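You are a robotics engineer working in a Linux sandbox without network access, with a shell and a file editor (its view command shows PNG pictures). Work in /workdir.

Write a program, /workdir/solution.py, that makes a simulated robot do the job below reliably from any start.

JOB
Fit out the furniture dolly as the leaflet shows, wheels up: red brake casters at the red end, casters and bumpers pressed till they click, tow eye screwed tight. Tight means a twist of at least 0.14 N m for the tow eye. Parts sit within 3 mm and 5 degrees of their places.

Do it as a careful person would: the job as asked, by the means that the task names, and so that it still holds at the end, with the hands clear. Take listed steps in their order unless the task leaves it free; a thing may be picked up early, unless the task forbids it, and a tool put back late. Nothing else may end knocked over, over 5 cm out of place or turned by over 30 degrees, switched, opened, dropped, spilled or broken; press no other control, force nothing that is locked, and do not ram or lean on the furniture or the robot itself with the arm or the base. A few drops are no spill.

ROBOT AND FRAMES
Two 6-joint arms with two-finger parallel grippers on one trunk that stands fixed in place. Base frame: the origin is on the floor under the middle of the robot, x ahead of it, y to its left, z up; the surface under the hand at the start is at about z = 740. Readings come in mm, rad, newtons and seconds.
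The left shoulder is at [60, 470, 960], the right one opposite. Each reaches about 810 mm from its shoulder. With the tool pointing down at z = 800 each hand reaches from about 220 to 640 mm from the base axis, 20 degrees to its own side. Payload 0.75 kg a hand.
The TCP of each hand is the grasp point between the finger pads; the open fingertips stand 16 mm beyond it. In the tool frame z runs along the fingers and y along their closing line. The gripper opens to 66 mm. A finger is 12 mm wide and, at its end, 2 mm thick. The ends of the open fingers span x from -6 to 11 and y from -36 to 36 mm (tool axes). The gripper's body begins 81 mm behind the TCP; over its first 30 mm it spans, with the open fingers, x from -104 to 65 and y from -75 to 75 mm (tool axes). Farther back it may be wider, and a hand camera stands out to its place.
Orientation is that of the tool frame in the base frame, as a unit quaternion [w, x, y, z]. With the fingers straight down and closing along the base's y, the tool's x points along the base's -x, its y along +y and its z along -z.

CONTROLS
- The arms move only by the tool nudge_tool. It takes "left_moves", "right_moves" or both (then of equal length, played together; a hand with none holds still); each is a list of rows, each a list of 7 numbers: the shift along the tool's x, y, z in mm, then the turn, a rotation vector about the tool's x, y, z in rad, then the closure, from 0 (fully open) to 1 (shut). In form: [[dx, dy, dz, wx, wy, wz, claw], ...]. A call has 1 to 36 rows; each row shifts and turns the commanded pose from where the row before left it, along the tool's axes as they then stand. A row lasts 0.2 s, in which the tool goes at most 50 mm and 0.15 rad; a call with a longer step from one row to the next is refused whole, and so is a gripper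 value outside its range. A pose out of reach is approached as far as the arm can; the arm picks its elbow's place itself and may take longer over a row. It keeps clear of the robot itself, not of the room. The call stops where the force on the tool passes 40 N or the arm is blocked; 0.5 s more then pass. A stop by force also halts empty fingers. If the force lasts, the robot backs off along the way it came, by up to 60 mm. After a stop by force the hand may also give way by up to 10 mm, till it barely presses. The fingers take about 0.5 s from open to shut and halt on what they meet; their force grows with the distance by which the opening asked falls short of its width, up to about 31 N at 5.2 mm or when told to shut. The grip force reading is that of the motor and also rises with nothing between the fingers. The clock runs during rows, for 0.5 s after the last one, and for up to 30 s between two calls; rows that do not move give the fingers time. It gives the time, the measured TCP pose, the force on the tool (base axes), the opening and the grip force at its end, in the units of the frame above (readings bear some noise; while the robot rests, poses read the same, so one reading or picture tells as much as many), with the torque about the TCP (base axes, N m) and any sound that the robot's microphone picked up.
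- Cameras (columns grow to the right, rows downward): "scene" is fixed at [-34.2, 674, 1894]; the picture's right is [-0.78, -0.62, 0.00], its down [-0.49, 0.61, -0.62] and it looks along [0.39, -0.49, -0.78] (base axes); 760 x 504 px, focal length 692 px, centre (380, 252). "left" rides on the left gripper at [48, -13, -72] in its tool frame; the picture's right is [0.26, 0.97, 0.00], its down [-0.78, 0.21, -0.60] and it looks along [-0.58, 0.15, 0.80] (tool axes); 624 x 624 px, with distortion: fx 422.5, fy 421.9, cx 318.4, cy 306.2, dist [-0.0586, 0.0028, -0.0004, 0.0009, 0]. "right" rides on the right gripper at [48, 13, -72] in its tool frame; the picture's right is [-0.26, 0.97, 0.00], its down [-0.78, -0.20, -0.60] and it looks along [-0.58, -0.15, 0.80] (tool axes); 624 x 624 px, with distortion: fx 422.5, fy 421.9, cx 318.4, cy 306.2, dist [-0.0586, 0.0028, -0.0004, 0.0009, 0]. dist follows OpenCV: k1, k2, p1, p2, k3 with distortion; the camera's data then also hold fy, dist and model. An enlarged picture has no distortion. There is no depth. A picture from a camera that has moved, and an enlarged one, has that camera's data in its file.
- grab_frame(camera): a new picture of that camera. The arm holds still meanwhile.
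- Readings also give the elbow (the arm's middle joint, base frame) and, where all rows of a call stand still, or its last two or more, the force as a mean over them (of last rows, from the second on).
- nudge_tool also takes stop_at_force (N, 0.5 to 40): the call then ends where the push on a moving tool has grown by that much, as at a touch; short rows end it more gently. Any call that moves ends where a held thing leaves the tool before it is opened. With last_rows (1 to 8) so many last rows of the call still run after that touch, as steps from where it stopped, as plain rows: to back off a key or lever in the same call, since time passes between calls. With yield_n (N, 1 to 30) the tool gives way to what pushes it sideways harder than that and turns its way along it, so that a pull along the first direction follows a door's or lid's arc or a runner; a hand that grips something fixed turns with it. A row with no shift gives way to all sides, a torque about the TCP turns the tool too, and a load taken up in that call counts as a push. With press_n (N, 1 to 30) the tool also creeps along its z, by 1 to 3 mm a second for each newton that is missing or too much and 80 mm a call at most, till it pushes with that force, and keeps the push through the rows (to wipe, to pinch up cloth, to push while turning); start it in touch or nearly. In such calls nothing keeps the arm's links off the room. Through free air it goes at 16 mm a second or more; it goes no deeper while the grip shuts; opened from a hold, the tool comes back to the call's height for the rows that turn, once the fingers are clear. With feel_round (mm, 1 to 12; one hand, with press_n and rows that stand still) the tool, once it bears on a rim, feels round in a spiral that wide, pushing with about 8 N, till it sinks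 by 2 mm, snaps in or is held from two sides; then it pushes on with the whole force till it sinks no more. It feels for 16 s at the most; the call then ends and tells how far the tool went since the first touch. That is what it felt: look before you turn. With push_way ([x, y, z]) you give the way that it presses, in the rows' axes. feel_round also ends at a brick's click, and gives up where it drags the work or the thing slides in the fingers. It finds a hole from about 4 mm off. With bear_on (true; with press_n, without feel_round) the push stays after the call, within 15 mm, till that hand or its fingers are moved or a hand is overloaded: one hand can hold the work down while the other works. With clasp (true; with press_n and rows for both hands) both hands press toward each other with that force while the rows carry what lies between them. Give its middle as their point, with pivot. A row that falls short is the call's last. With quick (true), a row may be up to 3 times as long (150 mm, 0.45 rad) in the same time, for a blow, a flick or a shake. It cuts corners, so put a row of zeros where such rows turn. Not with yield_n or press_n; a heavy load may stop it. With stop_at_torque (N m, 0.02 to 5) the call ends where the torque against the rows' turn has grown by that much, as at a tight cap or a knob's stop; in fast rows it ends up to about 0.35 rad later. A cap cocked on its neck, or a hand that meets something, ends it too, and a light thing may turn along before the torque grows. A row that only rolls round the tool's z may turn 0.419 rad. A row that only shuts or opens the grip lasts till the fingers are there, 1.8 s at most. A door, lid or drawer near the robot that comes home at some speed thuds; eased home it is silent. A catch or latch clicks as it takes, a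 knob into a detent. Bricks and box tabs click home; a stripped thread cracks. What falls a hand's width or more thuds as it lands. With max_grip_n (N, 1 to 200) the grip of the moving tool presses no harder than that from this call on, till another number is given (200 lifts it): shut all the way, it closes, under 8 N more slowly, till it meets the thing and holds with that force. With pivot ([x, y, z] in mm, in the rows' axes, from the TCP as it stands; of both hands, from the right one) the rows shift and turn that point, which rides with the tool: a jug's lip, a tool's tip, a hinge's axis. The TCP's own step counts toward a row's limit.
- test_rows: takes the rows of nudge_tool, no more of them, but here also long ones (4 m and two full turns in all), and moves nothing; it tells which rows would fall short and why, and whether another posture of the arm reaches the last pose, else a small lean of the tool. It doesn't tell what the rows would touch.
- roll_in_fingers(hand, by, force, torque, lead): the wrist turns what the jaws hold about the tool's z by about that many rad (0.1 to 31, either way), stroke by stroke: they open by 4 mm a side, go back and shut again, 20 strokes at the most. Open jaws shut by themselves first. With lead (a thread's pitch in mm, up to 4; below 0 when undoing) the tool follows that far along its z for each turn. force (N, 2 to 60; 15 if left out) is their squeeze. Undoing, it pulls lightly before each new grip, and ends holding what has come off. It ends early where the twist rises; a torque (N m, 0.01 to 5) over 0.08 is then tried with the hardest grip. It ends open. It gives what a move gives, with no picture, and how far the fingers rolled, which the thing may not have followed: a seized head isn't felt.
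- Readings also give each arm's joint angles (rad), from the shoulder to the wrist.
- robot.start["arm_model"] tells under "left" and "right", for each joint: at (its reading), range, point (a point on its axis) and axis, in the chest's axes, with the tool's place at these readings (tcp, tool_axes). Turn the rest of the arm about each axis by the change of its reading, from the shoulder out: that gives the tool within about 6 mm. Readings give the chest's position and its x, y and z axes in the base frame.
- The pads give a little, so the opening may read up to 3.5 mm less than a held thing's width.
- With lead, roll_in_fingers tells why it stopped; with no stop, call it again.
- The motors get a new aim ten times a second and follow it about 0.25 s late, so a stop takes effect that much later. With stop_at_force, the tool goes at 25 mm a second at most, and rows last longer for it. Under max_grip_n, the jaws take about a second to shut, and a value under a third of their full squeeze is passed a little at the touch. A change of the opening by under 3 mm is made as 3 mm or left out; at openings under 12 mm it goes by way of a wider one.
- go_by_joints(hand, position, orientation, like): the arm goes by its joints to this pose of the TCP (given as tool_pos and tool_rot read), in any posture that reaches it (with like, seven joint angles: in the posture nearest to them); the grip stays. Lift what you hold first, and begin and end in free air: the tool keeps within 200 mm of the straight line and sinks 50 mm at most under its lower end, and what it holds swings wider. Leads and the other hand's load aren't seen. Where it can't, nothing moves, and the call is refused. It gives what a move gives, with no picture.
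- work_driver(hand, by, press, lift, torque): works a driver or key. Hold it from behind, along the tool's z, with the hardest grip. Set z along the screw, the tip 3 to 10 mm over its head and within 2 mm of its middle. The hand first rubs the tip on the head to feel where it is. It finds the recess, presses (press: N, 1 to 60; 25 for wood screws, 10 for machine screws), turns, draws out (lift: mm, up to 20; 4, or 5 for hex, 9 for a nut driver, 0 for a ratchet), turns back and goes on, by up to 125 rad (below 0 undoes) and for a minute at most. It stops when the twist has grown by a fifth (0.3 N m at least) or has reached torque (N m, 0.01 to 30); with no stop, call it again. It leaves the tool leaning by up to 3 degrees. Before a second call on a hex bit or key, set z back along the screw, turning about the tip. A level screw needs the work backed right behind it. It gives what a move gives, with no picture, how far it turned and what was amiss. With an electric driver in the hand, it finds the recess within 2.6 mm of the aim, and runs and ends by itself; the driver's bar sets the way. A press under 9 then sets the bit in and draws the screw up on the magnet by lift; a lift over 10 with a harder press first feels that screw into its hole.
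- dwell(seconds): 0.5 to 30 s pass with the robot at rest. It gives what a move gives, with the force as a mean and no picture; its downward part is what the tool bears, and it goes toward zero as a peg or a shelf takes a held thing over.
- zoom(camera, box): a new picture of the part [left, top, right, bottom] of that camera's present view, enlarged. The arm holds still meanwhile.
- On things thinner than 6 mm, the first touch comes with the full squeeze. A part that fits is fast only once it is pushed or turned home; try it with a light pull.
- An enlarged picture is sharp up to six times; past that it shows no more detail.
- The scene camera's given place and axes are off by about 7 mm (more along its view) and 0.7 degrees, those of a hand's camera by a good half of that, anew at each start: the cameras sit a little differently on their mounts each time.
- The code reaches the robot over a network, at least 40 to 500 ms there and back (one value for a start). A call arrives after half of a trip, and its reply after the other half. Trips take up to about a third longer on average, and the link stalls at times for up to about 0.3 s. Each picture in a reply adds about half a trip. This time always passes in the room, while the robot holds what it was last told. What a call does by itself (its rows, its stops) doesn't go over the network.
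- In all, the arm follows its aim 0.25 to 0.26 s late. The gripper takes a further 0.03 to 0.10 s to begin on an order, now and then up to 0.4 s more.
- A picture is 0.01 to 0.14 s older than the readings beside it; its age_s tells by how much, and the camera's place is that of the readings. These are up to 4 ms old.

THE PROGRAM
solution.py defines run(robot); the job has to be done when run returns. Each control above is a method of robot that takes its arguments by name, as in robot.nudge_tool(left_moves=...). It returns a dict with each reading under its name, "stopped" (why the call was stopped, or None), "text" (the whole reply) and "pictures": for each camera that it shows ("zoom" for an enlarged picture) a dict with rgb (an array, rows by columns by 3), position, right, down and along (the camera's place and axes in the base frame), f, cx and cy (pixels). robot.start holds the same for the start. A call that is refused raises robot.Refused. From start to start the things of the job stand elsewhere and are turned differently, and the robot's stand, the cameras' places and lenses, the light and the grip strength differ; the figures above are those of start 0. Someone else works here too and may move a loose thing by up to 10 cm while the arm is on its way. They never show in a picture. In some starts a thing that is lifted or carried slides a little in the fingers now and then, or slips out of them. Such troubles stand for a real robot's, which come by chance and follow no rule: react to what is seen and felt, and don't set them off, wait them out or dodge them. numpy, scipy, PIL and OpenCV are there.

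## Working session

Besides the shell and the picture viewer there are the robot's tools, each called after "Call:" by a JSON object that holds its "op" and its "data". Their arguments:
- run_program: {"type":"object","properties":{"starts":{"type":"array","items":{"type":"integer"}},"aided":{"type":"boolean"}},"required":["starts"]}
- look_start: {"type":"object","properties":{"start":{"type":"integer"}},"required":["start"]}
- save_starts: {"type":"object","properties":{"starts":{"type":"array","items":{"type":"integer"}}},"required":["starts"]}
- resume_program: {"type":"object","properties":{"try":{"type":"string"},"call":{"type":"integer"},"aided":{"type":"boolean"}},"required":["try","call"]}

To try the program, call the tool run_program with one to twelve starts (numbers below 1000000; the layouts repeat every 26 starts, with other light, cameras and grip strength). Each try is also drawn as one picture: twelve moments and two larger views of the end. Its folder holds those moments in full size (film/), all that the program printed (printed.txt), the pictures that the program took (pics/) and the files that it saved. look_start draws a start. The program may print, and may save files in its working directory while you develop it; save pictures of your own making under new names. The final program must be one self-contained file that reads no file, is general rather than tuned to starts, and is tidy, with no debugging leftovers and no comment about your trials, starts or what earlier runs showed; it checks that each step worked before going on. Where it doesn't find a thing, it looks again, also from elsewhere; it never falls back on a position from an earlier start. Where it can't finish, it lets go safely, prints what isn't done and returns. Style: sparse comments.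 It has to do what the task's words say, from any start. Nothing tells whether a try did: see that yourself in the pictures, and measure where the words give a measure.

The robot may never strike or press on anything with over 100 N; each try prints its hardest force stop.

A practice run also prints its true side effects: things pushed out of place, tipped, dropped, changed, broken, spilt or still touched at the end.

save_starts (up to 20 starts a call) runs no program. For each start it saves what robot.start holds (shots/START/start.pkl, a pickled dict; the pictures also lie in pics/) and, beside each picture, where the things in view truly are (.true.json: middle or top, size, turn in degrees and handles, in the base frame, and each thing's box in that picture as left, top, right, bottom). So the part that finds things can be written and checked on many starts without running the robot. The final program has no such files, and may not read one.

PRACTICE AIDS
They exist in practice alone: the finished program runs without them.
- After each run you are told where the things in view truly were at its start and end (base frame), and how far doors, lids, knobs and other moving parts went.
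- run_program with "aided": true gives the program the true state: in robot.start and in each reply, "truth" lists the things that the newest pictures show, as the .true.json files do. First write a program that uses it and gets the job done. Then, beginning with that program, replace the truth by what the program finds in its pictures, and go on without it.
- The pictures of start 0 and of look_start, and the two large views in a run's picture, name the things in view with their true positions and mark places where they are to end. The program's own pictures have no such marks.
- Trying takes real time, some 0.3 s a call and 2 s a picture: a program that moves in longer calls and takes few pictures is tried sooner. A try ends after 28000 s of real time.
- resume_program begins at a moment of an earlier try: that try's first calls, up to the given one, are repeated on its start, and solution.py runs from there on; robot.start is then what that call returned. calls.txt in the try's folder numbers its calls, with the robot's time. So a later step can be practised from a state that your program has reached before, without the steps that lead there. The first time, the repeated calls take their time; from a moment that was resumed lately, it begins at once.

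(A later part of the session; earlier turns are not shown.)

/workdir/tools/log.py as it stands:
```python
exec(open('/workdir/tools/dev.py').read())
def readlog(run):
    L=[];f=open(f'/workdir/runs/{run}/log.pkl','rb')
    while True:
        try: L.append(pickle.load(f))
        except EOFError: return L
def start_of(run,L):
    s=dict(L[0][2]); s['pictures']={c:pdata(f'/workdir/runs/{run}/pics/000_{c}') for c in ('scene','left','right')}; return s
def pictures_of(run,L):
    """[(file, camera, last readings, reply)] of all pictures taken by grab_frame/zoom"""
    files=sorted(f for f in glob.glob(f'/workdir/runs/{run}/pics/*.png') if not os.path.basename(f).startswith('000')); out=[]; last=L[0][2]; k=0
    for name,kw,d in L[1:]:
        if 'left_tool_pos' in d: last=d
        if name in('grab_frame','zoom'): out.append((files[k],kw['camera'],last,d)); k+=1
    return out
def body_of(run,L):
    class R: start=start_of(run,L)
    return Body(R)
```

```bash
cd /workdir; cat exp/trace.py; cat tools/mk.sh tools/tr.py; ls tools exp
```

```text
# ================================================================ development only
import pickle, time as _time, os, traceback, json
np.set_printoptions(precision=1, suppress=True, linewidth=220)
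cv2.setNumThreads(1)
class Spy:
    def __init__(s, robot):
        s.robot, s.start, s.Refused, s.n, s.t, s.truth = robot, robot.start, robot.Refused, 0, 0, {}
        s.note('start', {}, robot.start)
    def note(s, name, kw, r):
        d = {k: v for k, v in r.items() if k not in ('pictures', 'text')}
        d['pics'] = {k: {a: b for a, b in v.items() if a != 'rgb'} for k, v in r.get('pictures', {}).items()}
        with open('log.pkl', 'ab') as f: pickle.dump((name, kw, d), f)
        s.t = r.get('t', s.t)
        if r.get('heard'): LOG('  HEARD', r['heard'])
        if r.get('stopped'): LOG('  STOPPED', r['stopped'][:90])
        if 'truth' in r and r.get('pictures'): s.truth = r['truth']
    def __getattr__(s, name):
        def f(**kw):
            r = getattr(s.robot, name)(**kw); s.n += 1; s.note(name, kw, r)
            return r
        return f
SPY = None; DEPTH = [0]
def LOG(*a):
    with open('trace.txt', 'a') as f: print('%4d %4.0f' % ((SPY.n, SPY.t) if SPY else (0, 0)), ' ' * DEPTH[0], *a, file=f)
def brief(x):
    if isinstance(x, Pose): return '(%.0f,%.0f,%.0f|%.0f/%.0f)' % (*x.p[:2], x.p[2] - TABLE, x.yaw / DEG, tilt_of(x.R) / DEG)
    if isinstance(x, Thing): return x.kind + brief(x.pose)
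    if isinstance(x, Arm): return x.name[0].upper()
    if isinstance(x, Seat): return 'seat%s' % x.point[:2].astype(int).tolist()
    if isinstance(x, Grip): return 'grip%.0f' % (math.atan2(-x.tool.R[2, 0], -x.tool.R[2, 2]) / DEG)
    if isinstance(x, Shift): return brief(x.path[0]) + '->' + brief(x.path[-1]) + str([brief(g.tool) for g in x.grips.values()])
    if isinstance(x, (float, np.floating)): return '%.1f' % x
    if isinstance(x, (str, int, bool, np.bool_, np.ndarray)) or x is None: return str(x)
    if isinstance(x, tuple): return '(' + ' '.join(map(brief, x)) + ')'
    return ''
def traced(cls, name, before=True):
    f = getattr(cls, name)
    def g(*a, **k):
        text = name + ' ' + ' '.join(filter(None, map(brief, a[1:])))
        if before: LOG(text)
        DEPTH[0] += 1
        try: r = f(*a, **k)
        except (Trouble, Slid) as e:
            DEPTH[0] -= 1
            if not getattr(e, 'told', 0): LOG('!!', type(e).__name__, name, str(e)[:80]); e.told = 1
            raise
        DEPTH[0] -= 1
        if r is not None or not before: LOG(name if before else text, '=', brief(r))
        return r
    setattr(cls, name, g)
for _n in 'take set_down stand_in enter press_home drop_in screw_in tighten hand_over slide_frame push_down lay_down survey scene_views shift_frame empty_hands'.split(): traced(Job, _n)
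for _n in 'cheapest sits find_frame'.split(): traced(Job, _n, False)
for _n in ('first', 'next'): traced(Route, _n, False)
_NAME = {id(v): k for k, v in SHAPES.items()}
_TRUE = {'frame': ('dolly frame', (0, 0, 20)), 'bushing': ('caster bushing', (0, 0, -9)), 'bumper': ('end bumper', (0, 0, 13)), 'eye': ('tow eye', (0, 0, 14.5)),
         'plain caster': ('plain caster', (2.5, 0, 10)), 'brake caster': ('brake caster', (12, 0, 10)), 'tray': ('scrap tray', (0, 0, 14)),
         'bushing block': ('bushing block', (0, 0, 17)), 'caster block': ('caster block', (0, 0, 17))}
def true_miss(kind, pose):
    T = [t for t in SPY.truth if t['name'] == _TRUE[kind][0]]; c = pose @ _TRUE[kind][1]
    if not T: return ''
    t = min(T, key=lambda t: norm(c - t['centre']))
    return 'true%s/%s' % (np.round(t['centre'] - c).astype(int).tolist(), t.get('tilt', 0))
_locate = locate; FITS = []
def locate(picture, solids, guesses, *a, **k):
    fit = _locate(picture, solids, guesses, *a, **k); kind = _NAME.get(id(solids))
    if kind:
        g = gap(fit.pose, guesses[0])
        LOG('.', kind, '%.2f/%d' % (fit.score, fit.count), 'moved', g[:3], '%.0fdeg' % (norm(g[3:]) / DEG), true_miss(kind, fit.pose))
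        picture.__dict__.setdefault('marks', []).append(np.rint(Edges(picture, solids, fit.pose, (), 6.0).pixels).astype(int))
        img = np.clip(picture.rgb, 0, 255).astype(np.uint8)
        for m, marks in enumerate(picture.marks):
            for x, y in marks: img[max(y, 0):y + 2, max(x, 0):x + 2] = ((0, 255, 0), (0, 200, 255), (255, 0, 255))[m % 3]
        cv2.imwrite('v%04d.jpg' % picture.__dict__.setdefault('number', SPY.n), img[..., ::-1], [cv2.IMWRITE_JPEG_QUALITY, 80])
    return fit
_lower = Job.lower
def lower(self, arm, goal, height, force=0.0):
    h = _lower(self, arm, goal, height, force); g = gap(self.held_pose(arm), goal)
    LOG('lower to %.1f f%.0f:' % (height, force), g[:3], '%.1fdeg' % (norm(g[3:5]) / DEG), 'F', arm.force, 'open', arm.opening); return h
Job.lower = lower
_trim = Body.trim
def trim(self, arm, pose, point=(0, 0, 12), **k):
    n = SPY.n; m0 = pose @ point - arm.tool @ point; r = _trim(self, arm, pose, point, **k)
    LOG('trim', SPY.n - n, m0, '->', pose @ point - arm.tool @ point); return r
Body.trim = trim
_grip = Body.grip
def grip(self, opening, *arms):
    _grip(self, opening, *arms)
    if not opening: LOG('grip', [a.opening for a in arms])
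Body.grip = grip
_survey = Job.survey
def survey(self):
    _survey(self); w = self.world
    LOG('frame', brief(self.body.frame), 'edges', w.front, w.left, 'missing', w.missing(WANTED), 'cpu %.0f' % _time.process_time())
    for t in w.things: LOG('  ', brief(t))
    for a in self.arms.values(): LOG(a.name, a.errors[:6] / DEG, a.errors[6:12], a.errors[12:] / DEG)
Job.survey = survey
class _P(pickle.Pickler):
    def persistent_id(s, o):
        if isinstance(o, Spy): return 'robot'
        if isinstance(o, type) and globals().get(o.__name__) is o and o.__module__.startswith(('<', '__main__', 'solution')): return o.__name__
def load_state(name, robot):
    u = type('U', (pickle.Unpickler,), {'persistent_load': lambda s, k: robot if k == 'robot' else globals()[k]})
    return u(open(name, 'rb')).load()
_fill = Job.fill_one
def fill_one(self, step):
    LOG('=== fill', step[0].kind, 'cpu %.0f' % _time.process_time())
    with open('state%04d.pkl' % SPY.n, 'wb') as f: _P(f).dump(self)
    if step[0].kind == STOP_AT: raise SystemExit
    _fill(self, step)
Job.fill_one = fill_one
_run, _Job, STOP_AT, RESUME = run, Job, None, None
def run(robot):
    global SPY, Job
    SPY = Spy(robot)
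    if RESUME:
        job = load_state(RESUME, SPY); SPY.n = int(RESUME[-8:-4])
        for h, arm in job.arms.items(): arm.errors = job.body.state[Body.SLOTS[h]]
        job.survey = lambda: None; Job = lambda robot: job
        _P.persistent_id = (lambda f: lambda s, o: '_Job' if o is _Job else 'none' if o is job.survey else f(s, o))(_P.persistent_id)
    try: _run(SPY)
    except SystemExit: pass
    except Exception: LOG(traceback.format_exc()); raise
    LOG('END cpu %.0f' % _time.process_time())
none = None
#!/bin/bash
# mk.sh [python line...] : dev build
cd /workdir; cat src/[a-x]_*.py exp/trace.py > solution.py; for l in "$@"; do echo "$l" >> solution.py; done; python3 -m py_compile solution.py; python3 -m pyflakes solution.py 2>/dev/null | head
exec(open('/workdir/tools/log.py').read())
# tr.py run name first last : truth of a part relative to the frame, and forces
L=readlog(sys.argv[1]); name=sys.argv[2]; F=None
for n in range(int(sys.argv[3]),int(sys.argv[4])+1):
    c,k,d=L[n]
    if c=='nudge_tool':
        h='left' if 'left_moves' in k else 'right'; m=np.array(k[h+'_moves'])
        print(n,len(m),'F',np.round(d[h+'_contact_force']),'pos',d[h+'_tool_pos'],'cmd',np.round(qR(d[h+'_tool_rot'])@m[:,:3].sum(0),1))
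    elif d.get('truth'):
        F=([t for t in d['truth'] if t['name']=='dolly frame']+[F])[0]; P=flat(*F['centre'][:2],F['yaw']*DEG)
        print(n,'frame',F['centre'],F['yaw'],[(np.round(P.inv()@t['centre'],1).tolist(),t['yaw'],t.get('tilt')) for t in d['truth'] if name in t['name']])
exp:
base.py
e1.py
e2.py
e3.py
e4.py
e5.py
e6.py
e7.py
spy.py
trace.py
views.py

tools:
cv.py
dev.py
lay.py
log.py
mk.sh
mkworld.py
mont.py
p.py
reach.py
survey.py
t.py
tr.py
```

```bash
cd /workdir; sed -n 1,140p runs/013_start12/trace.txt | cut -c1-170
```

```text
   0    0  survey 
   0    0   scene_views 
   5    8   scene_views = 
   5    8    . frame 0.91/1120 moved [ 0.4 -0.8  2.7] 1deg true[-5, 8, -3]/0
   5    8   find_frame  = True
   7   17   . frame 0.98/626 moved [6.4 1.  3.3] 2deg true[-8, 1, -3]/0
   9   22   . frame 0.96/767 moved [-0.3 -0.2 -0.8] 0deg true[2, 3, 1]/0
  11   29   . frame 0.96/552 moved [ 0.9 -0.7  1.4] 0deg true[2, 2, -1]/0
  14   41   . frame 0.99/861 moved [ 3.6 10.4  7. ] 4deg true[-1, -7, -7]/0
  16   46   . frame 0.93/1007 moved [ 1.1  0.4 -0.3] 0deg true[1, 3, 0]/0
  18   54   . frame 0.98/750 moved [-0.9  1.   0.9] 0deg true[3, 2, -1]/0
  18   54   . bushing block 1.00/227 moved [ 0.3 -0.4  0.5] 1deg 
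  18   54   . bushing 0.78/92 moved [ 0.4 -0.4  1.2] 0deg true[1, 4, -1]/0
  18   54   . brake caster 0.81/75 moved [ 0.5 -1.6 -0.4] 1deg true[1, 4, 1]/0
  18   54   . plain caster 0.69/38 moved [ 5.6 -4.5  0.4] 12deg true[-5, 7, 0]/0
  18   54   . plain caster 0.79/92 moved [-3.7 -0.2 -1.1] 11deg true[-1, 7, 1]/0
  18   54  frame (456,6,0|-89/0) edges 241.5 385.5 missing [] cpu 38
  18   54     tray(478,-426,-0|0/0)
  18   54     caster block(496,-236,-0|94/0)
  18   54     bushing block(471,260,0|-80/0)
  18   54     brake caster(533,-201,33|4/2)
  18   54     brake caster(519,-336,16|83/92)
  18   54     bumper(307,211,-1|88/0)
  18   54     bumper(300,-232,-0|169/0)
  18   54     bushing(303,19,29|0/0)
  18   54     bushing(619,170,28|-0/0)
  18   54     bushing(615,278,28|0/0)
  18   54     bushing(329,308,28|0/0)
  18   54     eye(525,263,34|93/0)
  18   54     plain caster(455,-209,33|3/2)
  18   54     plain caster(367,-318,16|160/92)
  18   54  left [-0.2 -0.2  0.3  1.7  0.9 -1.6] [ 4.1  0.6 -1.  -2.4 -0.4 -2.5] [ 0.1 -0.2 -0.1]
  18   54  right [ 0.3  0.4 -0.5 -2.5  1.6 -1.5] [-2.1  1.1 -0.5  3.2 -4.2  2.5] [ 0.1 -0.1 -0.1]
  18   54  === fill bumper cpu 38
  18   54  cheapest seat[-152, 0] = (0.0 bumper(307,211,-1|88/0))
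  18   54  take bumper(307,211,-1|88/0) True
  18   54   first  = (0.0 left grip15)
  21   94   . bushing block 0.99/317 moved [ 1.   0.6 -0.6] 0deg true[1, 2, 0]/0
  21   94   . bumper 0.98/288 moved [ 1.   0.6 -0.8] 0deg true[1, 2, 1]/0
  21   94   . bumper 0.98/289 moved [ 0.   0.  -0.1] 0deg true[1, 2, 1]/0
  21   94   first  = (0.0 left grip15)
  23   98   . bumper 0.89/441 moved [-0.7 -1.6  0.6] 1deg true[1, 3, 1]/0
  27  104   trim 3 [ 1.1 -1.2  1.6] -> [0.2 0.3 1. ]
  28  105   grip [31.7]
  30  107   . bumper 0.64/290 moved [ 0.2  0.8 -2.3] 1deg true[1, 3, 1]/0
  30  107   . bumper 0.64/291 moved [ 0.2  0.8 -2.3] 1deg true[1, 3, 1]/0
  30  107  next left = (0.0 goal (454,158,22|91/0) None)
  30  107  press_home L (454,158,22|91/0) seat[-152, 0]
  30  107   enter L (454,158,22|91/0)
  32  111    . bumper 0.82/377 moved [-0.1 -0.6 -0.2] 1deg true[1, 4, 1]/1
  32  111    . frame 0.97/107 moved [-1.9 -0.9  0.2] 1deg true[4, 4, 0]/0
  34  114    trim 2 [-0.6 -0.7 -4.6] -> [-0.2 -0.5  0.7]
  35  114    . bumper 0.83/384 moved [-0.  -0.1  0. ] 0deg true[1, 4, 1]/0
  35  114    . frame 0.96/100 moved [-0.9 -0.3 -0.1] 1deg true[4, 4, 0]/0
  36  116    lower to 10.0 f1: [0.3 0.1 7.9] 0.2deg F [-6.4  7.4  2.8] open 33.1
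  36  116   enter = (452,158,22|91/0)
  37  118   lower to 1.0 f4: [ 1.2 -0.9  0.8] 0.3deg F [-5.2  6.6  8.2] open 33.1
  38  119     HEARD snap
  38  119   lower to 0.3 f11: [ 1.  -0.4 -0.6] 0.5deg F [10.  -7.8 15.7] open 33.1
  41  123    . frame 0.97/174 moved [ 0.5 -0.1  0.8] 0deg true[1, 4, -1]/0
  41  123    . bumper 0.81/319 moved [ 0.3 -0.5  0.3] 1deg true[1, 4, 0]/0
  41  123    . bumper 0.80/313 moved [ 0.3 -0.6 -7.7] 1deg true[1, 4, 0]/0
  41  123    . bumper 0.38/157 moved [-1.3 -0.2 -8.3] 1deg true[3, 3, -8]/0
  41  123   sits L bumper(452,158,22|91/0) seat[-152, 0] = 0.3
  41  123  press_home = True
  41  123  === fill bumper cpu 40
  41  123   first  = (inf left grip54)
  41  123  cheapest seat[152, 0] = (inf bumper(300,-232,-0|169/0))
  41  123  shift_frame seat[152, 0] inf
  41  123    first  = (inf left grip54)
  41  123   cheapest seat[152, 0] = (inf bumper(300,-232,-0|169/0))
  41  123    first  = (inf left grip54)
  41  123   cheapest seat[152, 0] = (inf bumper(300,-232,-0|169/0))
  41  123   cheapest seat[152, 0] = (0.2 bumper(300,-232,-0|169/0))
  41  123   take bushing(303,19,29|0/0) False
  41  123    first  = (0.0 left grip-0)
  43  132    . bushing 0.88/84 moved [-1.4  2.1  0.4] 0deg true[3, 2, -2]/0
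  43  132    . bushing 0.91/87 moved [0.  0.1 0.1] 0deg true[3, 2, -2]/0
  43  132    first  = (0.0 left grip0)
  46  145    . bushing 0.82/132 moved [ 0.1 -1.1 -0.7] 1deg true[3, 3, -1]/0
  51  152    trim 4 [-1.7 -1.2  0.2] -> [ 0.3  0.4 -1. ]
  52  153    grip [25.9]
  54  155    . bushing 0.63/72 moved [-0.2 -0.1 -0.5] 1deg true[3, 2, -1]/0
  54  155    . bushing 0.64/74 moved [-0.2 -0.1 -0.6] 1deg true[3, 2, -1]/0
  54  155   next left = (0.0 goal (360,225,28|0/0) None)
  54  155   set_down L (360,225,28|0/0)
  56  160    . bushing 0.67/77 moved [ 0.  -0.  -0.1] 0deg true[1, 2, 0]/1
  56  160    . bushing 0.68/77 moved [ 0.1 -0.1 -0. ] 0deg true[1, 2, 0]/1
  57  162    trim 1 [-0.4  0.1 -6.5] -> [0.3 0.8 0.4]
  58  163    lower to -1.0 f1: [-0.7 -0.1 -0.3] 0.1deg F [0.7 1.  8.2] open 25.9
  60  167   slide_frame (456,6,0|-89/0)->(366,6,0|-89/0)['(-73,82,-696|180/148)', '(67,-82,-696|-0/180)']
  62  173    . frame 0.95/475 moved [-1.9 -0.3  0.4] 1deg true[3, 4, 0]/0
  63  175    trim 0 [ 0.3 -0.2 -0.9] -> [ 0.3 -0.2 -0.9]
  64  176    trim 0 [-1.6  0.7  0. ] -> [-1.6  0.7  0. ]
  66  182    . frame 0.92/652 moved [ 1.6  0.5 -0.5] 0deg true[-1, 3, 0]/0
  69  186    trim 2 [5.7 2.9 4.7] -> [-0.2  0.2 -0.7]
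  70  188    trim 0 [0.8 0.  2.5] -> [0.8 0.  2.5]
  71  189    grip [54.8, 54.8]
  77  201    . frame 0.88/328 moved [ 2.8  1.  -0.8] 1deg true[2, 3, 1]/0
  78  201    . frame 0.91/663 moved [ 2.2 -0.3  0.8] 0deg true[1, 3, -1]/0
  79  209  shift_frame = True
  79  209  === fill bumper cpu 45
  79  209  cheapest seat[152, 0] = (0.2 bumper(300,-232,-0|169/0))
  79  209  take bumper(300,-232,-0|169/0) True
  79  209   first  = (0.2 right grip15)
  81  214   . bumper 0.97/252 moved [-3.3 -0.2 -0.4] 0deg true[4, 4, 1]/0
  81  214   . plain caster 0.45/36 moved [-3.9 -1.8  1.8] 3deg true[8, 2, -2]/93
  81  214   . bumper 0.97/254 moved [-0.  0. -0.] 0deg true[4, 4, 1]/0
  81  214   first  = (0.2 right grip15)
  83  218   . bumper 0.91/554 moved [-0.4  0.2  0.6] 0deg true[4, 3, 0]/0
  87  224   trim 3 [-0.5  1.2  1.3] -> [-0.3 -0.2 -1.4]
  88  225   grip [31.7]
  90  227   . bumper 0.69/338 moved [-0.9 -2.  -1. ] 1deg true[5, 3, 0]/1
  90  227   . bumper 0.71/368 moved [-1.  -2.  -0.9] 1deg true[5, 2, 0]/1
  90  227  next right = (0.0 goal (370,-144,22|91/0) None)
  90  227  press_home R (370,-144,22|91/0) seat[152, 0]
  90  227   enter R (370,-144,22|91/0)
  93  244    . bumper 0.86/453 moved [ 0.  -0.6  0. ] 0deg true[2, 2, 1]/1
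  93  244    . frame 0.85/174 moved [-0.5  0.7 -1.4] 0deg true[3, 2, 1]/0
  98  251    trim 5 [-2.6  1.2 -3.4] -> [-0.  -0.4  0.1]
  99  251    . bumper 0.86/459 moved [ 0.  -0.1  0.1] 0deg true[2, 2, 1]/1
  99  251    . frame 0.97/215 moved [-1.9  1.3 -0.9] 1deg true[4, 1, 1]/0
 103  256    trim 4 [-2.  -1.6 -1.9] -> [0.2 0.3 0.4]
 104  256    . bumper 0.84/444 moved [-0.   0.1  0. ] 0deg true[3, 3, 0]/0
 104  256    . frame 0.93/212 moved [-1.2  0.  -0.3] 1deg true[4, 2, 0]/0
 106  260    trim 2 [-1.6 -1.9  0.6] -> [0.2 0.1 1. ]
 107  260    . bumper 0.83/445 moved [-0.1  0.   0. ] 0deg true[3, 2, 0]/1
 107  260    . frame 0.96/224 moved [-1.1  0.5 -0.3] 1deg true[4, 2, 0]/0
 112  267    trim 5 [-1.7 -1.6  0.8] -> [-0.3  1.2  1.5]
 113  269    lower to 10.0 f1: [ 0.4 -0.9 18.1] 0.4deg F [-15.4 -18.6  20.2] open 33.1
 114  270    lower to 10.0 f4: [ 0.2 -0.8 17.7] 0.3deg F [-4.1 -9.2 24.7] open 33.1
 116  272    . bumper 0.87/465 moved [ 0.1  0.  -0.1] 1deg true[3, 3, -1]/0
 116  272    . frame 0.89/191 moved [ 1.1 -0.9 -0.9] 1deg true[3, 3, 1]/0
 122  280    trim 5 [-2.3 -4.4 -5.3] -> [-0.2  0.4 -0.5]
 123  280    . bumper 0.85/453 moved [-0.   0.   0.1] 0deg true[3, 4, -1]/0
 123  280    . frame 0.98/218 moved [-1.6  0.8 -0.3] 1deg true[5, 2, 0]/0
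 128  287    trim 5 [-2.7 -0.5 -2.5] -> [-0.1 -0.4 -1.2]
 129  287    . bumper 0.87/462 moved [0.1 0.  0. ] 0deg true[4, 3, 0]/1
 129  287    . frame 0.91/199 moved [-0.  -0.3  0.1] 1deg true[4, 2, 0]/0
 134  294    trim 5 [-1.9 -2.8 -0.8] -> [-0.3  0.8  1.2]
```

```bash
cd /workdir; sed -n 375,560p runs/013_start12/trace.txt | cut -c1-150
```

```text
 506  781   enter = (376,-129,21|93/0)
 507  783   lower to 1.0 f4: [-1.9 -2.4  3.1] 0.6deg F [-10.9 -13.8  18.2] open 33.1
 508  784     HEARD snap
 508  784   lower to 1.1 f11: [-2.1 -3.1  2.1] 0.7deg F [-11.6 -15.3  25.3] open 33.1
 511  788    . frame 0.86/355 moved [ 2.2 -0.2  0.7] 1deg true[2, 2, -1]/0
 511  788    . bumper 0.89/373 moved [-0.2 -0.1  0.7] 1deg true[3, 3, -1]/0
 511  788    . bumper 0.88/368 moved [-0.2 -0.2 -7.3] 1deg true[3, 3, -1]/0
 511  788    . bumper 0.24/111 moved [ 2.4  0.5 -3.6] 1deg true[0, 2, -13]/0
 511  788   sits R bumper(376,-129,21|93/0) seat[152, 0] = 0.7
 511  788  press_home = True
 511  788  === fill eye cpu 63
 511  788  cheapest seat[0, -82] = (0.4 eye(525,263,34|93/0))
 511  788  take eye(525,263,34|93/0) True
 511  788   first  = (0.4 left grip-0)
 514  800   . bushing block 0.94/299 moved [ 0.2 -0.7 -0.2] 0deg true[0, 3, 0]/0
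 514  800   . bushing 0.90/60 moved [ 1.1 -0.   0.4] 0deg true[1, 3, 0]/0
 514  800   . eye 0.57/65 moved [ 1.6  7.3 -0.2] 3deg true[-1, 3, 1]/0
 514  800   . eye 0.54/62 moved [ 0.3  0.3 -0.9] 2deg true[-1, 2, 2]/0
 514  800   first  = (0.4 left grip-0)
 516  804   . eye 0.46/84 moved [-0.9 -1.   1.7] 3deg true[0, 3, 0]/0
 518  807   trim 1 [1.  0.4 2.9] -> [-0.3 -0.7  1.2]
 519  809   grip [32.9]
 521  810   . eye 0.46/31 moved [-1.9  2.9 -0.1] 2deg true[2, 0, 1]/2
 521  810   . eye 0.53/36 moved [-2.1  2.7 -0. ] 2deg true[2, 0, 1]/2
 521  810  next left = (0.5 goal (287,19,41|153/0) None)
 521  810  screw_in L (287,19,41|153/0) seat[0, -82]
 523  816   . eye 0.39/27 moved [-0.2 -0.1  0.3] 1deg true[4, 5, -1]/5
 523  816   . eye 0.53/33 moved [ 2.3  2.3 -2. ] 1deg true[2, 3, 2]/5
 523  816   . frame 1.00/317 moved [ 1.8 -0.6  0.7] 1deg true[2, 3, -1]/0
 525  819   trim 1 [ 0.  -1.4  3.4] -> [ 0.  -0.1 -1.2]
 526  819   . eye 0.44/28 moved [-3.2 -0.1 -0.9] 1deg true[5, 3, 3]/3
 526  819   . eye 0.59/25 moved [ 6.4 11.6  4.6] 26deg true[-5, -3, -1]/3
 526  819  !! Slid screw_in 
 526  819  next left = (3.4 rest (283,144,41|30/0) None)
 526  819  set_down L (283,144,41|30/0)
 526  819   stand_in L (283,144,41|30/0)
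 528  826    . eye 0.53/22 moved [-0.8  2.9  0. ] 0deg true[5, 7, 2]/27
 528  826    . eye 0.46/28 moved [-14.9  14.7   3.9] 23deg true[17, 0, -1]/27
 528  826    . frame 0.94/185 moved [ 0.9 -0.5  1.1] 0deg true[1, 2, -1]/0
 532  832    trim 3 [-0.2  1.7 -0.8] -> [ 0.1  0.2 -1.1]
 533  832    . eye 0.57/24 moved [-0.1  0.2  0.6] 1deg true[6, 6, 1]/27
 533  832    . eye 0.34/20 moved [-15.3   9.3  -0.6] 12deg true[19, 0, 3]/27
 533  832    . frame 0.98/195 moved [ 0.2 -0.4  1.3] 0deg true[1, 2, -1]/0
 538  839    trim 5 [ 0.7 -0.9 -1.9] -> [ 0.  -0.4  0.8]
 539  839    . eye 0.52/23 moved [-0.1 -0.2 -0.1] 0deg true[6, 7, 2]/26
 539  839    . eye 0.40/32 moved [-16.3   4.    3.2] 4deg true[22, 4, -2]/26
 539  839    . frame 0.97/195 moved [ 0.3 -0.5  1. ] 0deg true[1, 2, -1]/0
 544  847    trim 5 [ 1.1 -1.2  0.2] -> [-0.7 -0.  -0.4]
 545  847    . eye 0.51/21 moved [ 0.5 -0.5  1.1] 1deg true[5, 7, 0]/25
 545  847    . eye 0.62/31 moved [9.6 0.7 9.8] 11deg true[-3, 4, -8]/25
 545  847   !! Slid stand_in 
 545  847  next left = (3.4 rest (284,144,41|90/0) None)
 545  847  set_down L (284,144,41|90/0)
 545  847   stand_in L (284,144,41|90/0)
 547  851    . eye 0.62/32 moved [0.3 0.1 0.1] 1deg true[-4, -1, -7]/37
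 547  851    . frame 0.83/144 moved [-0.4  0.2 -0.8] 0deg true[2, 2, 1]/0
 553  859    trim 5 [-0.4  0.5 -0.6] -> [ 0.7 -0.4 -0.6]
 554  859    . eye 0.55/29 moved [-1.7  1.1  0.3] 2deg true[-3, -1, -8]/39
 554  859    . eye 0.56/30 moved [-1.7  0.9  0.5] 3deg true[-3, -1, -8]/39
 554  859    . frame 0.81/146 moved [-0.5 -0.1 -1.4] 1deg true[2, 2, 1]/0
 558  865    trim 4 [ 3.1 -1.5 -1.5] -> [ 0.2 -0.1  1. ]
 559  865    . eye 0.45/24 moved [0.2 0.3 0.5] 1deg true[-3, -1, -6]/48
 559  865    . eye 0.39/33 moved [ 5.8 -0.2 -0.3] 29deg true[-2, -1, -3]/48
 559  865    . frame 0.76/140 moved [-0.3  0.1 -1. ] 0deg true[2, 2, 1]/0
 560  868    lower to 0.0 f0: [ 2.4 -0.7  2.8] 0.5deg F [-6.6  8.2  9.2] open 4.8
 562  871   stand_in = (284,144,40|90/0)
 562  871  take eye(284,144,40|90/0) True
 562  871   first  = (0.4 left grip-0)
 564  874   . bushing 0.96/61 moved [-0.3  0.6  0.7] 1deg true[1, 2, -1]/0
 564  874   . eye 0.43/34 moved [ -1.9 -13.  -12.8] 9deg true[-5, 3, 7]/101
 564  874   . eye 0.42/36 moved [ 2.  -1.3  0.1] 6deg true[-7, 4, 7]/101
 564  874   first  = (0.4 left grip-0)
 566  882   . eye 0.41/43 moved [-1.4  0.4 -5.8] 1deg true[-5, 4, 12]/101
 567  884  !! Trouble take the eye is not between the fingers
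 567  884  empty_hands 
 569  887  === fill eye cpu 68
 569  887  cheapest seat[0, -82] = (0.4 eye(284,130,28|105/1))
 569  887  take eye(284,130,28|105/1) True
 569  887   first  = (0.4 left grip-0)
 571  893   . bushing 0.92/59 moved [-1.  -0.6  0.6] 0deg true[2, 3, -1]/0
 571  893   . eye 0.44/38 moved [-1.   0.1 -0.4] 9deg true[-6, 4, 7]/101
 571  893   . eye 0.46/41 moved [-0.7 -0.3  0.5] 12deg true[-5, 4, 7]/101
 571  893   first  = (0.4 left grip-0)
 573  901   . eye 0.24/37 moved [-2.2 -1.7 -0.4] 1deg true[-3, 6, 7]/101
 574  903  !! Trouble take the eye is not between the fingers
 574  903  empty_hands 
 576  906  === fill eye cpu 69
 576  906  cheapest seat[0, -82] = (0.4 eye(282,130,28|125/2))
 576  906  take eye(282,130,28|125/2) True
 576  906   first  = (0.4 left grip-0)
 578  912   . bushing 0.94/55 moved [ 0.1 -0.2  0.6] 0deg true[2, 3, -2]/0
 578  912   . bushing 0.89/45 moved [1.1 1.3 0.1] 0deg true[1, 3, 0]/0
 578  912   . eye 0.56/49 moved [ 1.2 -1.4 -0.1] 3deg true[-7, 5, 7]/101
 578  912   . eye 0.57/52 moved [ 0.5  0.2 -0.7] 1deg true[-7, 5, 7]/101
 578  912   first  = (0.4 left grip-0)
 580  915   . eye 0.44/57 moved [ 1.2  0.2 -1.5] 3deg true[-8, 4, 9]/101
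 582  919   trim 1 [ 1.5  0.4 -1.5] -> [ 0.9  0.3 -1.3]
 583  920   grip [33.5]
 585  922   . eye 0.59/40 moved [-7.3  0.5 -2.5] 1deg true[-3, 2, 10]/100
 585  922  next left = (0.4 goal (289,19,41|-47/0) None)
 585  922  screw_in L (289,19,41|-47/0) seat[0, -82]
 587  926   . eye 0.40/29 moved [ 0.1 -2.3 -0.7] 1deg true[1, 1, 10]/100
 587  926   . eye 0.32/21 moved [-4.3 -6.5 -2. ] 26deg true[6, 11, 13]/100
 587  926   . frame 0.93/271 moved [ 0.  -0.5  0.6] 0deg true[1, 3, -1]/0
 589  929   trim 2 [-2.5 -0.6 -1.3] -> [ 0.2 -0.5  0.7]
 590  929   . eye 0.45/32 moved [-0.2  0.4  0.1] 1deg true[1, 1, 10]/100
 590  929   . eye 0.44/27 moved [ -9.8   0.5 -10.6] 28deg true[11, 8, 23]/100
 590  929   . frame 0.94/276 moved [-0.2 -0.5  0.6] 0deg true[1, 3, -1]/0
 595  936   trim 5 [-0.8 -1.8  0.3] -> [ 0.7  1.  -2.5]
 596  936   . eye 0.46/30 moved [ 1.9 -1.1  0.7] 1deg true[-1, 2, 9]/102
 596  936   . eye 0.42/27 moved [-9.4 -0.5 -9.6] 27deg true[11, 8, 21]/102
 596  936   . frame 0.95/276 moved [ 0.  -0.1  0.6] 0deg true[1, 2, -1]/0
 597  938   trim 1 [-1.9  1.8 -3.8] -> [ 0.6 -0.2 -1.4]
 598  938   . eye 0.46/30 moved [-0.7  1.4  0.9] 2deg true[0, 2, 9]/102
 598  938   . eye 0.44/27 moved [-0.1 10.1 -3.8] 34deg true[0, 1, 16]/102
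 598  938   . frame 0.95/293 moved [-0.4 -0.2  0.1] 0deg true[1, 2, 0]/0
 603  946   trim 5 [ 0.2 -2.3 -2.3] -> [-0.7  0.  -1.3]
 604  947   lower to 7.0 f2: [-0.6  1.1  3.9] 0.2deg F [ 1.4 -2.5  3.7] open 33.4
 608  961   tighten L eye(290,19,49|-138/0) seat[0, -82]
 610  975    trim 0 [-0.8  0.9 -1.3] -> [-0.8  0.9 -1.3]
 611  977    grip [0.0]
 613  980   tighten = False
 613  980  screw_in = False
 613  980  === fill eye cpu 71
 613  980  cheapest seat[0, -82] = (0.4 eye(290,19,49|-138/0))
 613  980  take eye(290,19,49|-138/0) True
 613  980   first  = (0.4 left grip-0)
 615  985   . eye 0.33/35 moved [ 1.1 10.9  0.6] 10deg true[5, -8, -15]/101
 615  985   . eye 0.33/27 moved [ 1.3 10.9  0.2] 2deg true[5, -8, -14]/101
 615  985  !! Trouble take the eye is not where it was
 615  985  empty_hands 
 617  990  === fill eye cpu 73
 619  992  scene_views 
 624 1000  scene_views = 
 636 1048  . bushing block 1.00/291 moved [-1.5  1.8  0.1] 1deg true[0, 2, 0]/0
 636 1048  . bushing 0.71/56 moved [ 0.4 -0.   0.3] 0deg true[1, 3, 0]/0
 638 1052  . bushing block 0.96/387 moved [-0.2  0.  -0.4] 0deg true[0, 2, 1]/0
 638 1052  . bushing 0.89/51 moved [-0.5  0.8  0.1] 1deg true[1, 2, -1]/0
 640 1057  . bushing 0.73/62 moved [ 0.7 -0.4 -0.2] 0deg true[0, 2, 0]/0
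 642 1063  . bushing 0.94/43 moved [0.3 0.5 0.6] 1deg true[2, 3, -2]/0
 644 1067  . bushing block 0.99/385 moved [-0.4 -0.4 -0. ] 0deg true[0, 2, 1]/0
 644 1067  . bushing 0.90/51 moved [0.8 0.2 0.2] 1deg true[1, 2, 0]/0
 644 1067   first  = (inf left grip-0)
 644 1067  cheapest seat[0, -82] = (inf eye(750,67,10|-85/100))
 644 1067  shift_frame seat[0, -82] inf
 644 1067    first  = (inf left grip-0)
 644 1067   cheapest seat[0, -82] = (inf eye(750,67,10|-85/100))
 644 1067    first  = (inf left grip-0)
 644 1067   cheapest seat[0, -82] = (inf eye(750,67,10|-85/100))
 644 1067    first  = (inf left grip-0)
 644 1067   cheapest seat[0, -82] = (inf eye(750,67,10|-85/100))
 644 1067    first  = (inf left grip-0)
 644 1067   cheapest seat[0, -82] = (inf eye(750,67,10|-85/100))
 644 1067    first  = (inf left grip-0)
 644 1067   cheapest seat[0, -82] = (inf eye(750,67,10|-85/100))
 644 1067    first  = (inf left grip-0)
 644 1067   cheapest seat[0, -82] = (inf eye(750,67,10|-85/100))
 644 1067    first  = (inf left grip-0)
 644 1067   cheapest seat[0, -82] = (inf eye(750,67,10|-85/100))
 644 1067    first  = (inf left grip-0)
 644 1067   cheapest seat[0, -82] = (inf eye(750,67,10|-85/100))
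 644 1067    first  = (inf left grip-0)
 644 1067   cheapest seat[0, -82] = (inf eye(750,67,10|-85/100))
 644 1067    first  = (inf left grip-0)
 644 1067   cheapest seat[0, -82] = (inf eye(750,67,10|-85/100))
 644 1067  shift_frame = False
 644 1067  take eye(750,67,10|-85/100) True
 644 1067   first  = (inf left grip-0)
 646 1079   . eye 0.37/12 moved [-6.  -2.4 -1.1] 6deg true[-462, -42, 43]/101
 646 1079   . eye 0.51/19 moved [-11.7 -19.7  -9.8] 2deg true[-456, -26, 51]/101
 646 1079   first  = (inf left grip-0)
 646 1079  !! Trouble take the eye cannot be reached
 646 1079  empty_hands 
 648 1083  === fill eye cpu 99
 648 1083   first  = (inf left grip-0)
 648 1083  cheapest seat[0, -82] = (inf eye(729,54,10|-102/100))
 648 1083  shift_frame seat[0, -82] inf
 648 1083    first  = (inf left grip-0)
 648 1083   cheapest seat[0, -82] = (inf eye(729,54,10|-102/100))
 648 1083    first  = (inf left grip-0)
 648 1083   cheapest seat[0, -82] = (inf eye(729,54,10|-102/100))
 648 1083    first  = (inf left grip-0)
 648 1083   cheapest seat[0, -82] = (inf eye(729,54,10|-102/100))
 648 1083    first  = (inf left grip-0)
 648 1083   cheapest seat[0, -82] = (inf eye(729,54,10|-102/100))
 648 1083    first  = (inf left grip-0)
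```

```bash
cd /workdir; cat tools/mont.py; cat tools/log.py; cd runs/013_start12; python3 ../../tools/mont.py 3 0.75 v0514.jpg v0516.jpg v0521.jpg v0523.jpg v0526.jpg v0528.jpg; ls pics | head -5; ls pics | wc -l
```

```text
import sys
from PIL import Image, ImageDraw
# mont.py cols scale files...
cols=int(sys.argv[1]); sc=float(sys.argv[2]); ims=[Image.open(f).convert('RGB') for f in sys.argv[3:]]
ims=[i.resize((int(i.width*sc),int(i.height*sc)),Image.LANCZOS) for i in ims]
w=max(i.width for i in ims);h=max(i.height for i in ims)
W=Image.new('RGB',(w*cols,h*((len(ims)+cols-1)//cols)))
for k,i in enumerate(ims):
    ImageDraw.Draw(i).text((3,3),sys.argv[3+k].split('/')[-1],fill=(0,255,255)); W.paste(i,(k%cols*w,k//cols*h))
W.save('/tmp/a.png')
exec(open('/workdir/tools/dev.py').read())
def readlog(run):
    L=[];f=open(f'/workdir/runs/{run}/log.pkl','rb')
    while True:
        try: L.append(pickle.load(f))
        except EOFError: return L
def start_of(run,L):
    s=dict(L[0][2]); s['pictures']={c:pdata(f'/workdir/runs/{run}/pics/000_{c}') for c in ('scene','left','right')}; return s
def pictures_of(run,L):
    """[(file, camera, last readings, reply)] of all pictures taken by grab_frame/zoom"""
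    files=sorted(f for f in glob.glob(f'/workdir/runs/{run}/pics/*.png') if not os.path.basename(f).startswith('000')); out=[]; last=L[0][2]; k=0
    for name,kw,d in L[1:]:
        if 'left_tool_pos' in d: last=d
        if name in('grab_frame','zoom'): out.append((files[k],kw['camera'],last,d)); k+=1
    return out
def body_of(run,L):
    class R: start=start_of(run,L)
    return Body(R)
000_left.json
000_left.png
000_right.json
000_right.png
000_scene.json
316
```

View /tmp/a.png

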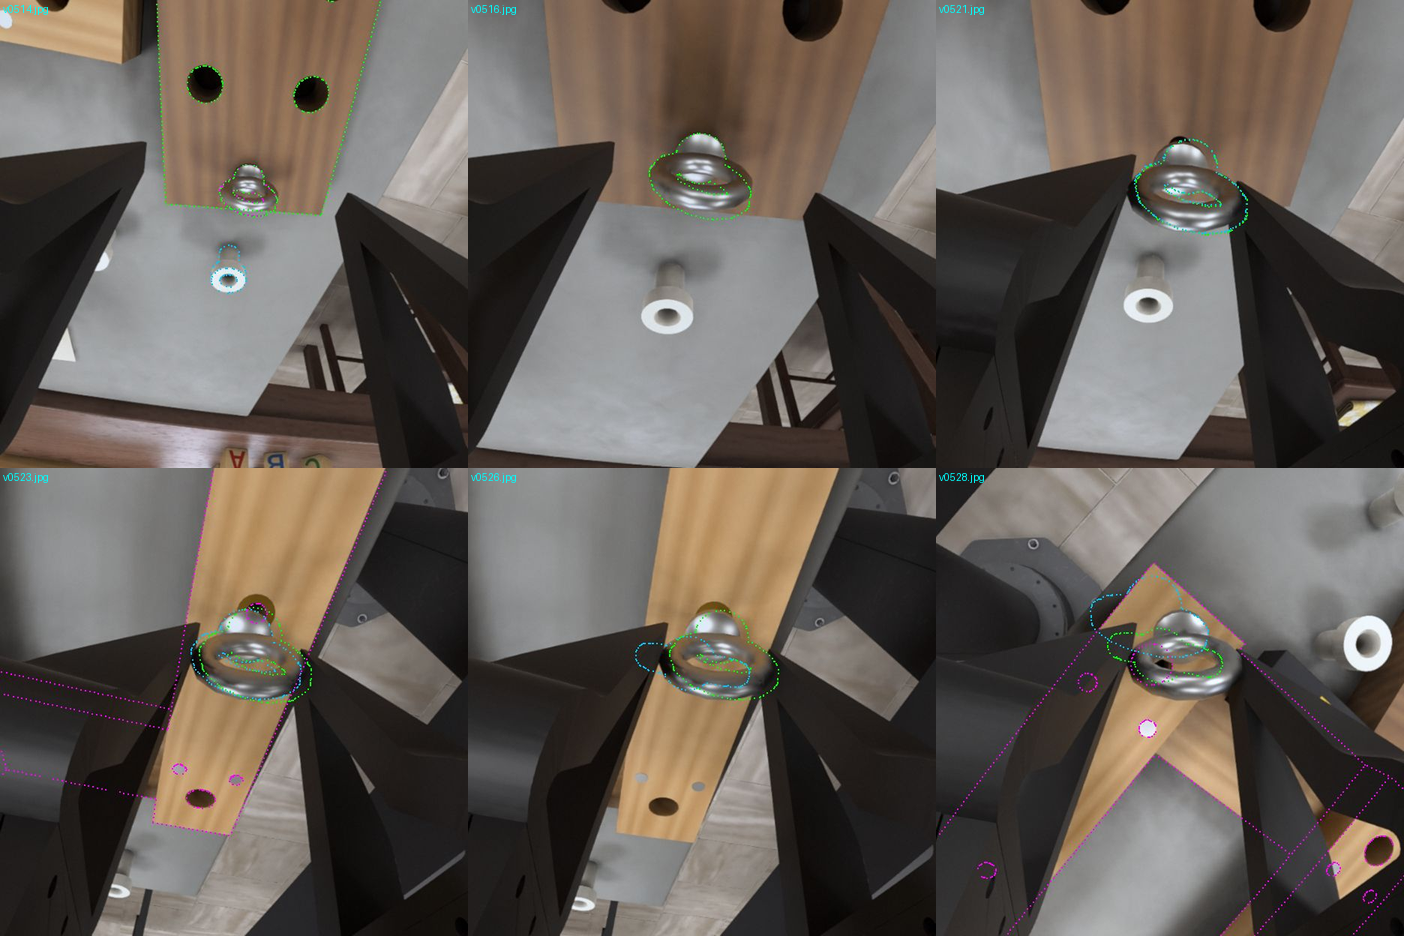

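```bash
cd /workdir; python3 tools/tr.py 013_start12 bumper 90 136 | cut -c1-190; cd runs/013_start12; python3 ../../tools/mont.py 3 0.75 v0032.jpg v0035.jpg v0041.jpg v0093.jpg v0107.jpg v0511.jpg
```

```text
90 frame [370.0, 11.0, 760.0] -89.0 [([-152.0, 0.7, 35.0], -89.0, 0), ([237.8, -72.2, 46.0], -11.0, 1)]
91 36 F [-8. -6.  0.] pos [337.2, -180.7, 823.2] cmd [-13.3  41.5  21.8]
92 35 F [2. 1. 2.] pos [375.5, -139.9, 814.8] cmd [-18.7  33.3   7.2]
93 frame [370.0, 11.0, 760.0] -89.0 [([-152.0, 0.7, 35.0], -89.0, 0), ([154.0, 1.3, 59.0], -89.0, 1)]
94 2 F [-8. -7.  1.] pos [373.1, -137.7, 812.4] cmd [-1.1  4.6  0.2]
95 2 F [3. 1. 1.] pos [374.8, -135.7, 811.5] cmd [ 0.6  2.1 -0.1]
96 2 F [-1. -1.  1.] pos [373.6, -136.4, 811.6] cmd [-2.  -1.5  0.5]
97 2 F [1. 0. 1.] pos [373.4, -136.4, 811.4] cmd [ 1.9  1.5 -0.5]
98 2 F [ 0. -1.  1.] pos [374.1, -136.0, 811.1] cmd [ 1.2 -0.5 -0.3]
99 frame [370.0, 11.0, 760.0] -89.0 [([-152.0, 0.7, 35.0], -89.0, 0), ([150.0, 0.4, 55.0], -89.0, 1)]
100 2 F [-7. -6.  0.] pos [373.5, -135.3, 811.3] cmd [1.  1.2 2.1]
101 2 F [3. 2. 2.] pos [376.2, -133.8, 810.3] cmd [ 0.4 -0.1 -3.3]
102 2 F [0. 0. 1.] pos [373.7, -135.0, 809.0] cmd [-3.7 -3.  -0.7]
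103 2 F [2. 2. 0.] pos [373.8, -135.9, 808.6] cmd [ 0.3 -0.5 -0.1]
104 frame [370.0, 11.0, 760.0] -89.0 [([-152.0, 0.7, 35.0], -89.0, 0), ([149.0, 0.4, 52.0], -88.0, 0)]
105 2 F [-2. -1.  1.] pos [369.6, -139.4, 809.2] cmd [-2.9 -2.9  0.8]
106 2 F [3. 1. 4.] pos [373.6, -135.9, 808.1] cmd [ 4.8  5.6 -0.9]
107 frame [370.0, 11.0, 760.0] -89.0 [([-152.0, 0.7, 35.0], -89.0, 0), ([150.0, 0.4, 52.0], -89.0, 1)]
108 2 F [-3. -2. -0.] pos [369.7, -138.4, 809.1] cmd [-4.7 -3.6  1.4]
109 2 F [ 1. -0.  5.] pos [373.5, -136.2, 808.0] cmd [ 5.4  3.9 -1.2]
110 2 F [-1. -2.  4.] pos [373.7, -136.3, 807.9] cmd [ 0.4  0.3 -0.1]
111 2 F [-2. -2.  3.] pos [373.8, -136.3, 807.8] cmd [-0.3  0.4  0.1]
112 2 F [4. 0. 6.] pos [374.1, -136.7, 807.1] cmd [-0.3  0.5  0.1]
113 4 F [-14. -18.  21.] pos [374.3, -135.9, 806.6] cmd [  1.9   2.2 -13.4]
114 4 F [-4. -9. 26.] pos [374.2, -135.9, 806.2] cmd [-5.8 -3.9 -6.6]
115 2 F [ 2.  2. -5.] pos [373.9, -131.9, 815.0] cmd [ 6.8  6.9 43.5]
116 frame [370.0, 11.0, 760.0] -89.0 [([-152.0, 0.7, 35.0], -89.0, 0), ([145.0, 0.5, 58.0], -88.0, 0)]
117 2 F [10.  8. -4.] pos [376.2, -132.2, 814.2] cmd [ 1.4 -3.7 -3.1]
118 2 F [ 9.  8. -4.] pos [374.1, -136.6, 808.6] cmd [-1.9 -3.7 -5.5]
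119 2 F [10.  8. -4.] pos [374.1, -136.8, 808.8] cmd [0. 0. 0.]
120 2 F [ 8.  8. -5.] pos [374.1, -136.9, 808.9] cmd [0. 0. 0.]
121 2 F [ 8.  7. -5.] pos [374.1, -136.9, 809.1] cmd [0. 0. 0.]
122 2 F [ 7.  6. -5.] pos [374.3, -137.0, 809.3] cmd [0. 0. 0.]
123 frame [370.0, 11.0, 760.0] -89.0 [([-152.0, 0.7, 35.0], -89.0, 0), ([150.0, 0.4, 53.0], -89.0, 0)]
124 2 F [-9. -8.  1.] pos [374.3, -134.5, 808.4] cmd [ -3.5  -0.3 -16.6]
125 2 F [3. 0. 9.] pos [374.4, -134.4, 808.3] cmd [-3.8 -1.5 -4.7]
126 2 F [ 6.  4. 14.] pos [374.4, -134.5, 808.2] cmd [-1.  -0.4 -1.4]
127 2 F [7. 5. 8.] pos [374.3, -134.6, 808.2] cmd [-2.2 -1.7  0.6]
128 2 F [5. 3. 6.] pos [373.8, -134.7, 808.1] cmd [-0.6 -0.4  0.2]
129 frame [370.0, 11.0, 760.0] -89.0 [([-152.0, 0.7, 35.0], -89.0, 0), ([149.0, 0.4, 52.0], -88.0, 1)]
130 2 F [5. 3. 4.] pos [370.6, -138.8, 806.8] cmd [-2.5 -3.8  0.7]
131 2 F [-2. -5.  4.] pos [371.1, -138.1, 805.8] cmd [ 3.7  5.5 -0.9]
132 2 F [-11. -11.   4.] pos [372.8, -137.2, 805.2] cmd [6.8 2.7 3.2]
133 2 F [ -9. -10.   0.] pos [373.5, -136.9, 805.6] cmd [-1.3  0.6  1.9]
134 2 F [-6. -8.  6.] pos [374.0, -136.3, 805.7] cmd [ 1.5  2.9 -0.3]
135 frame [370.0, 11.0, 760.0] -89.0 [([-152.0, 0.7, 35.0], -89.0, 0), ([150.0, 0.4, 50.0], -89.0, 1)]
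136 2 F [-5. -8.  1.] pos [371.7, -136.5, 806.9] cmd [-5.5 -2.8  1.8]
```

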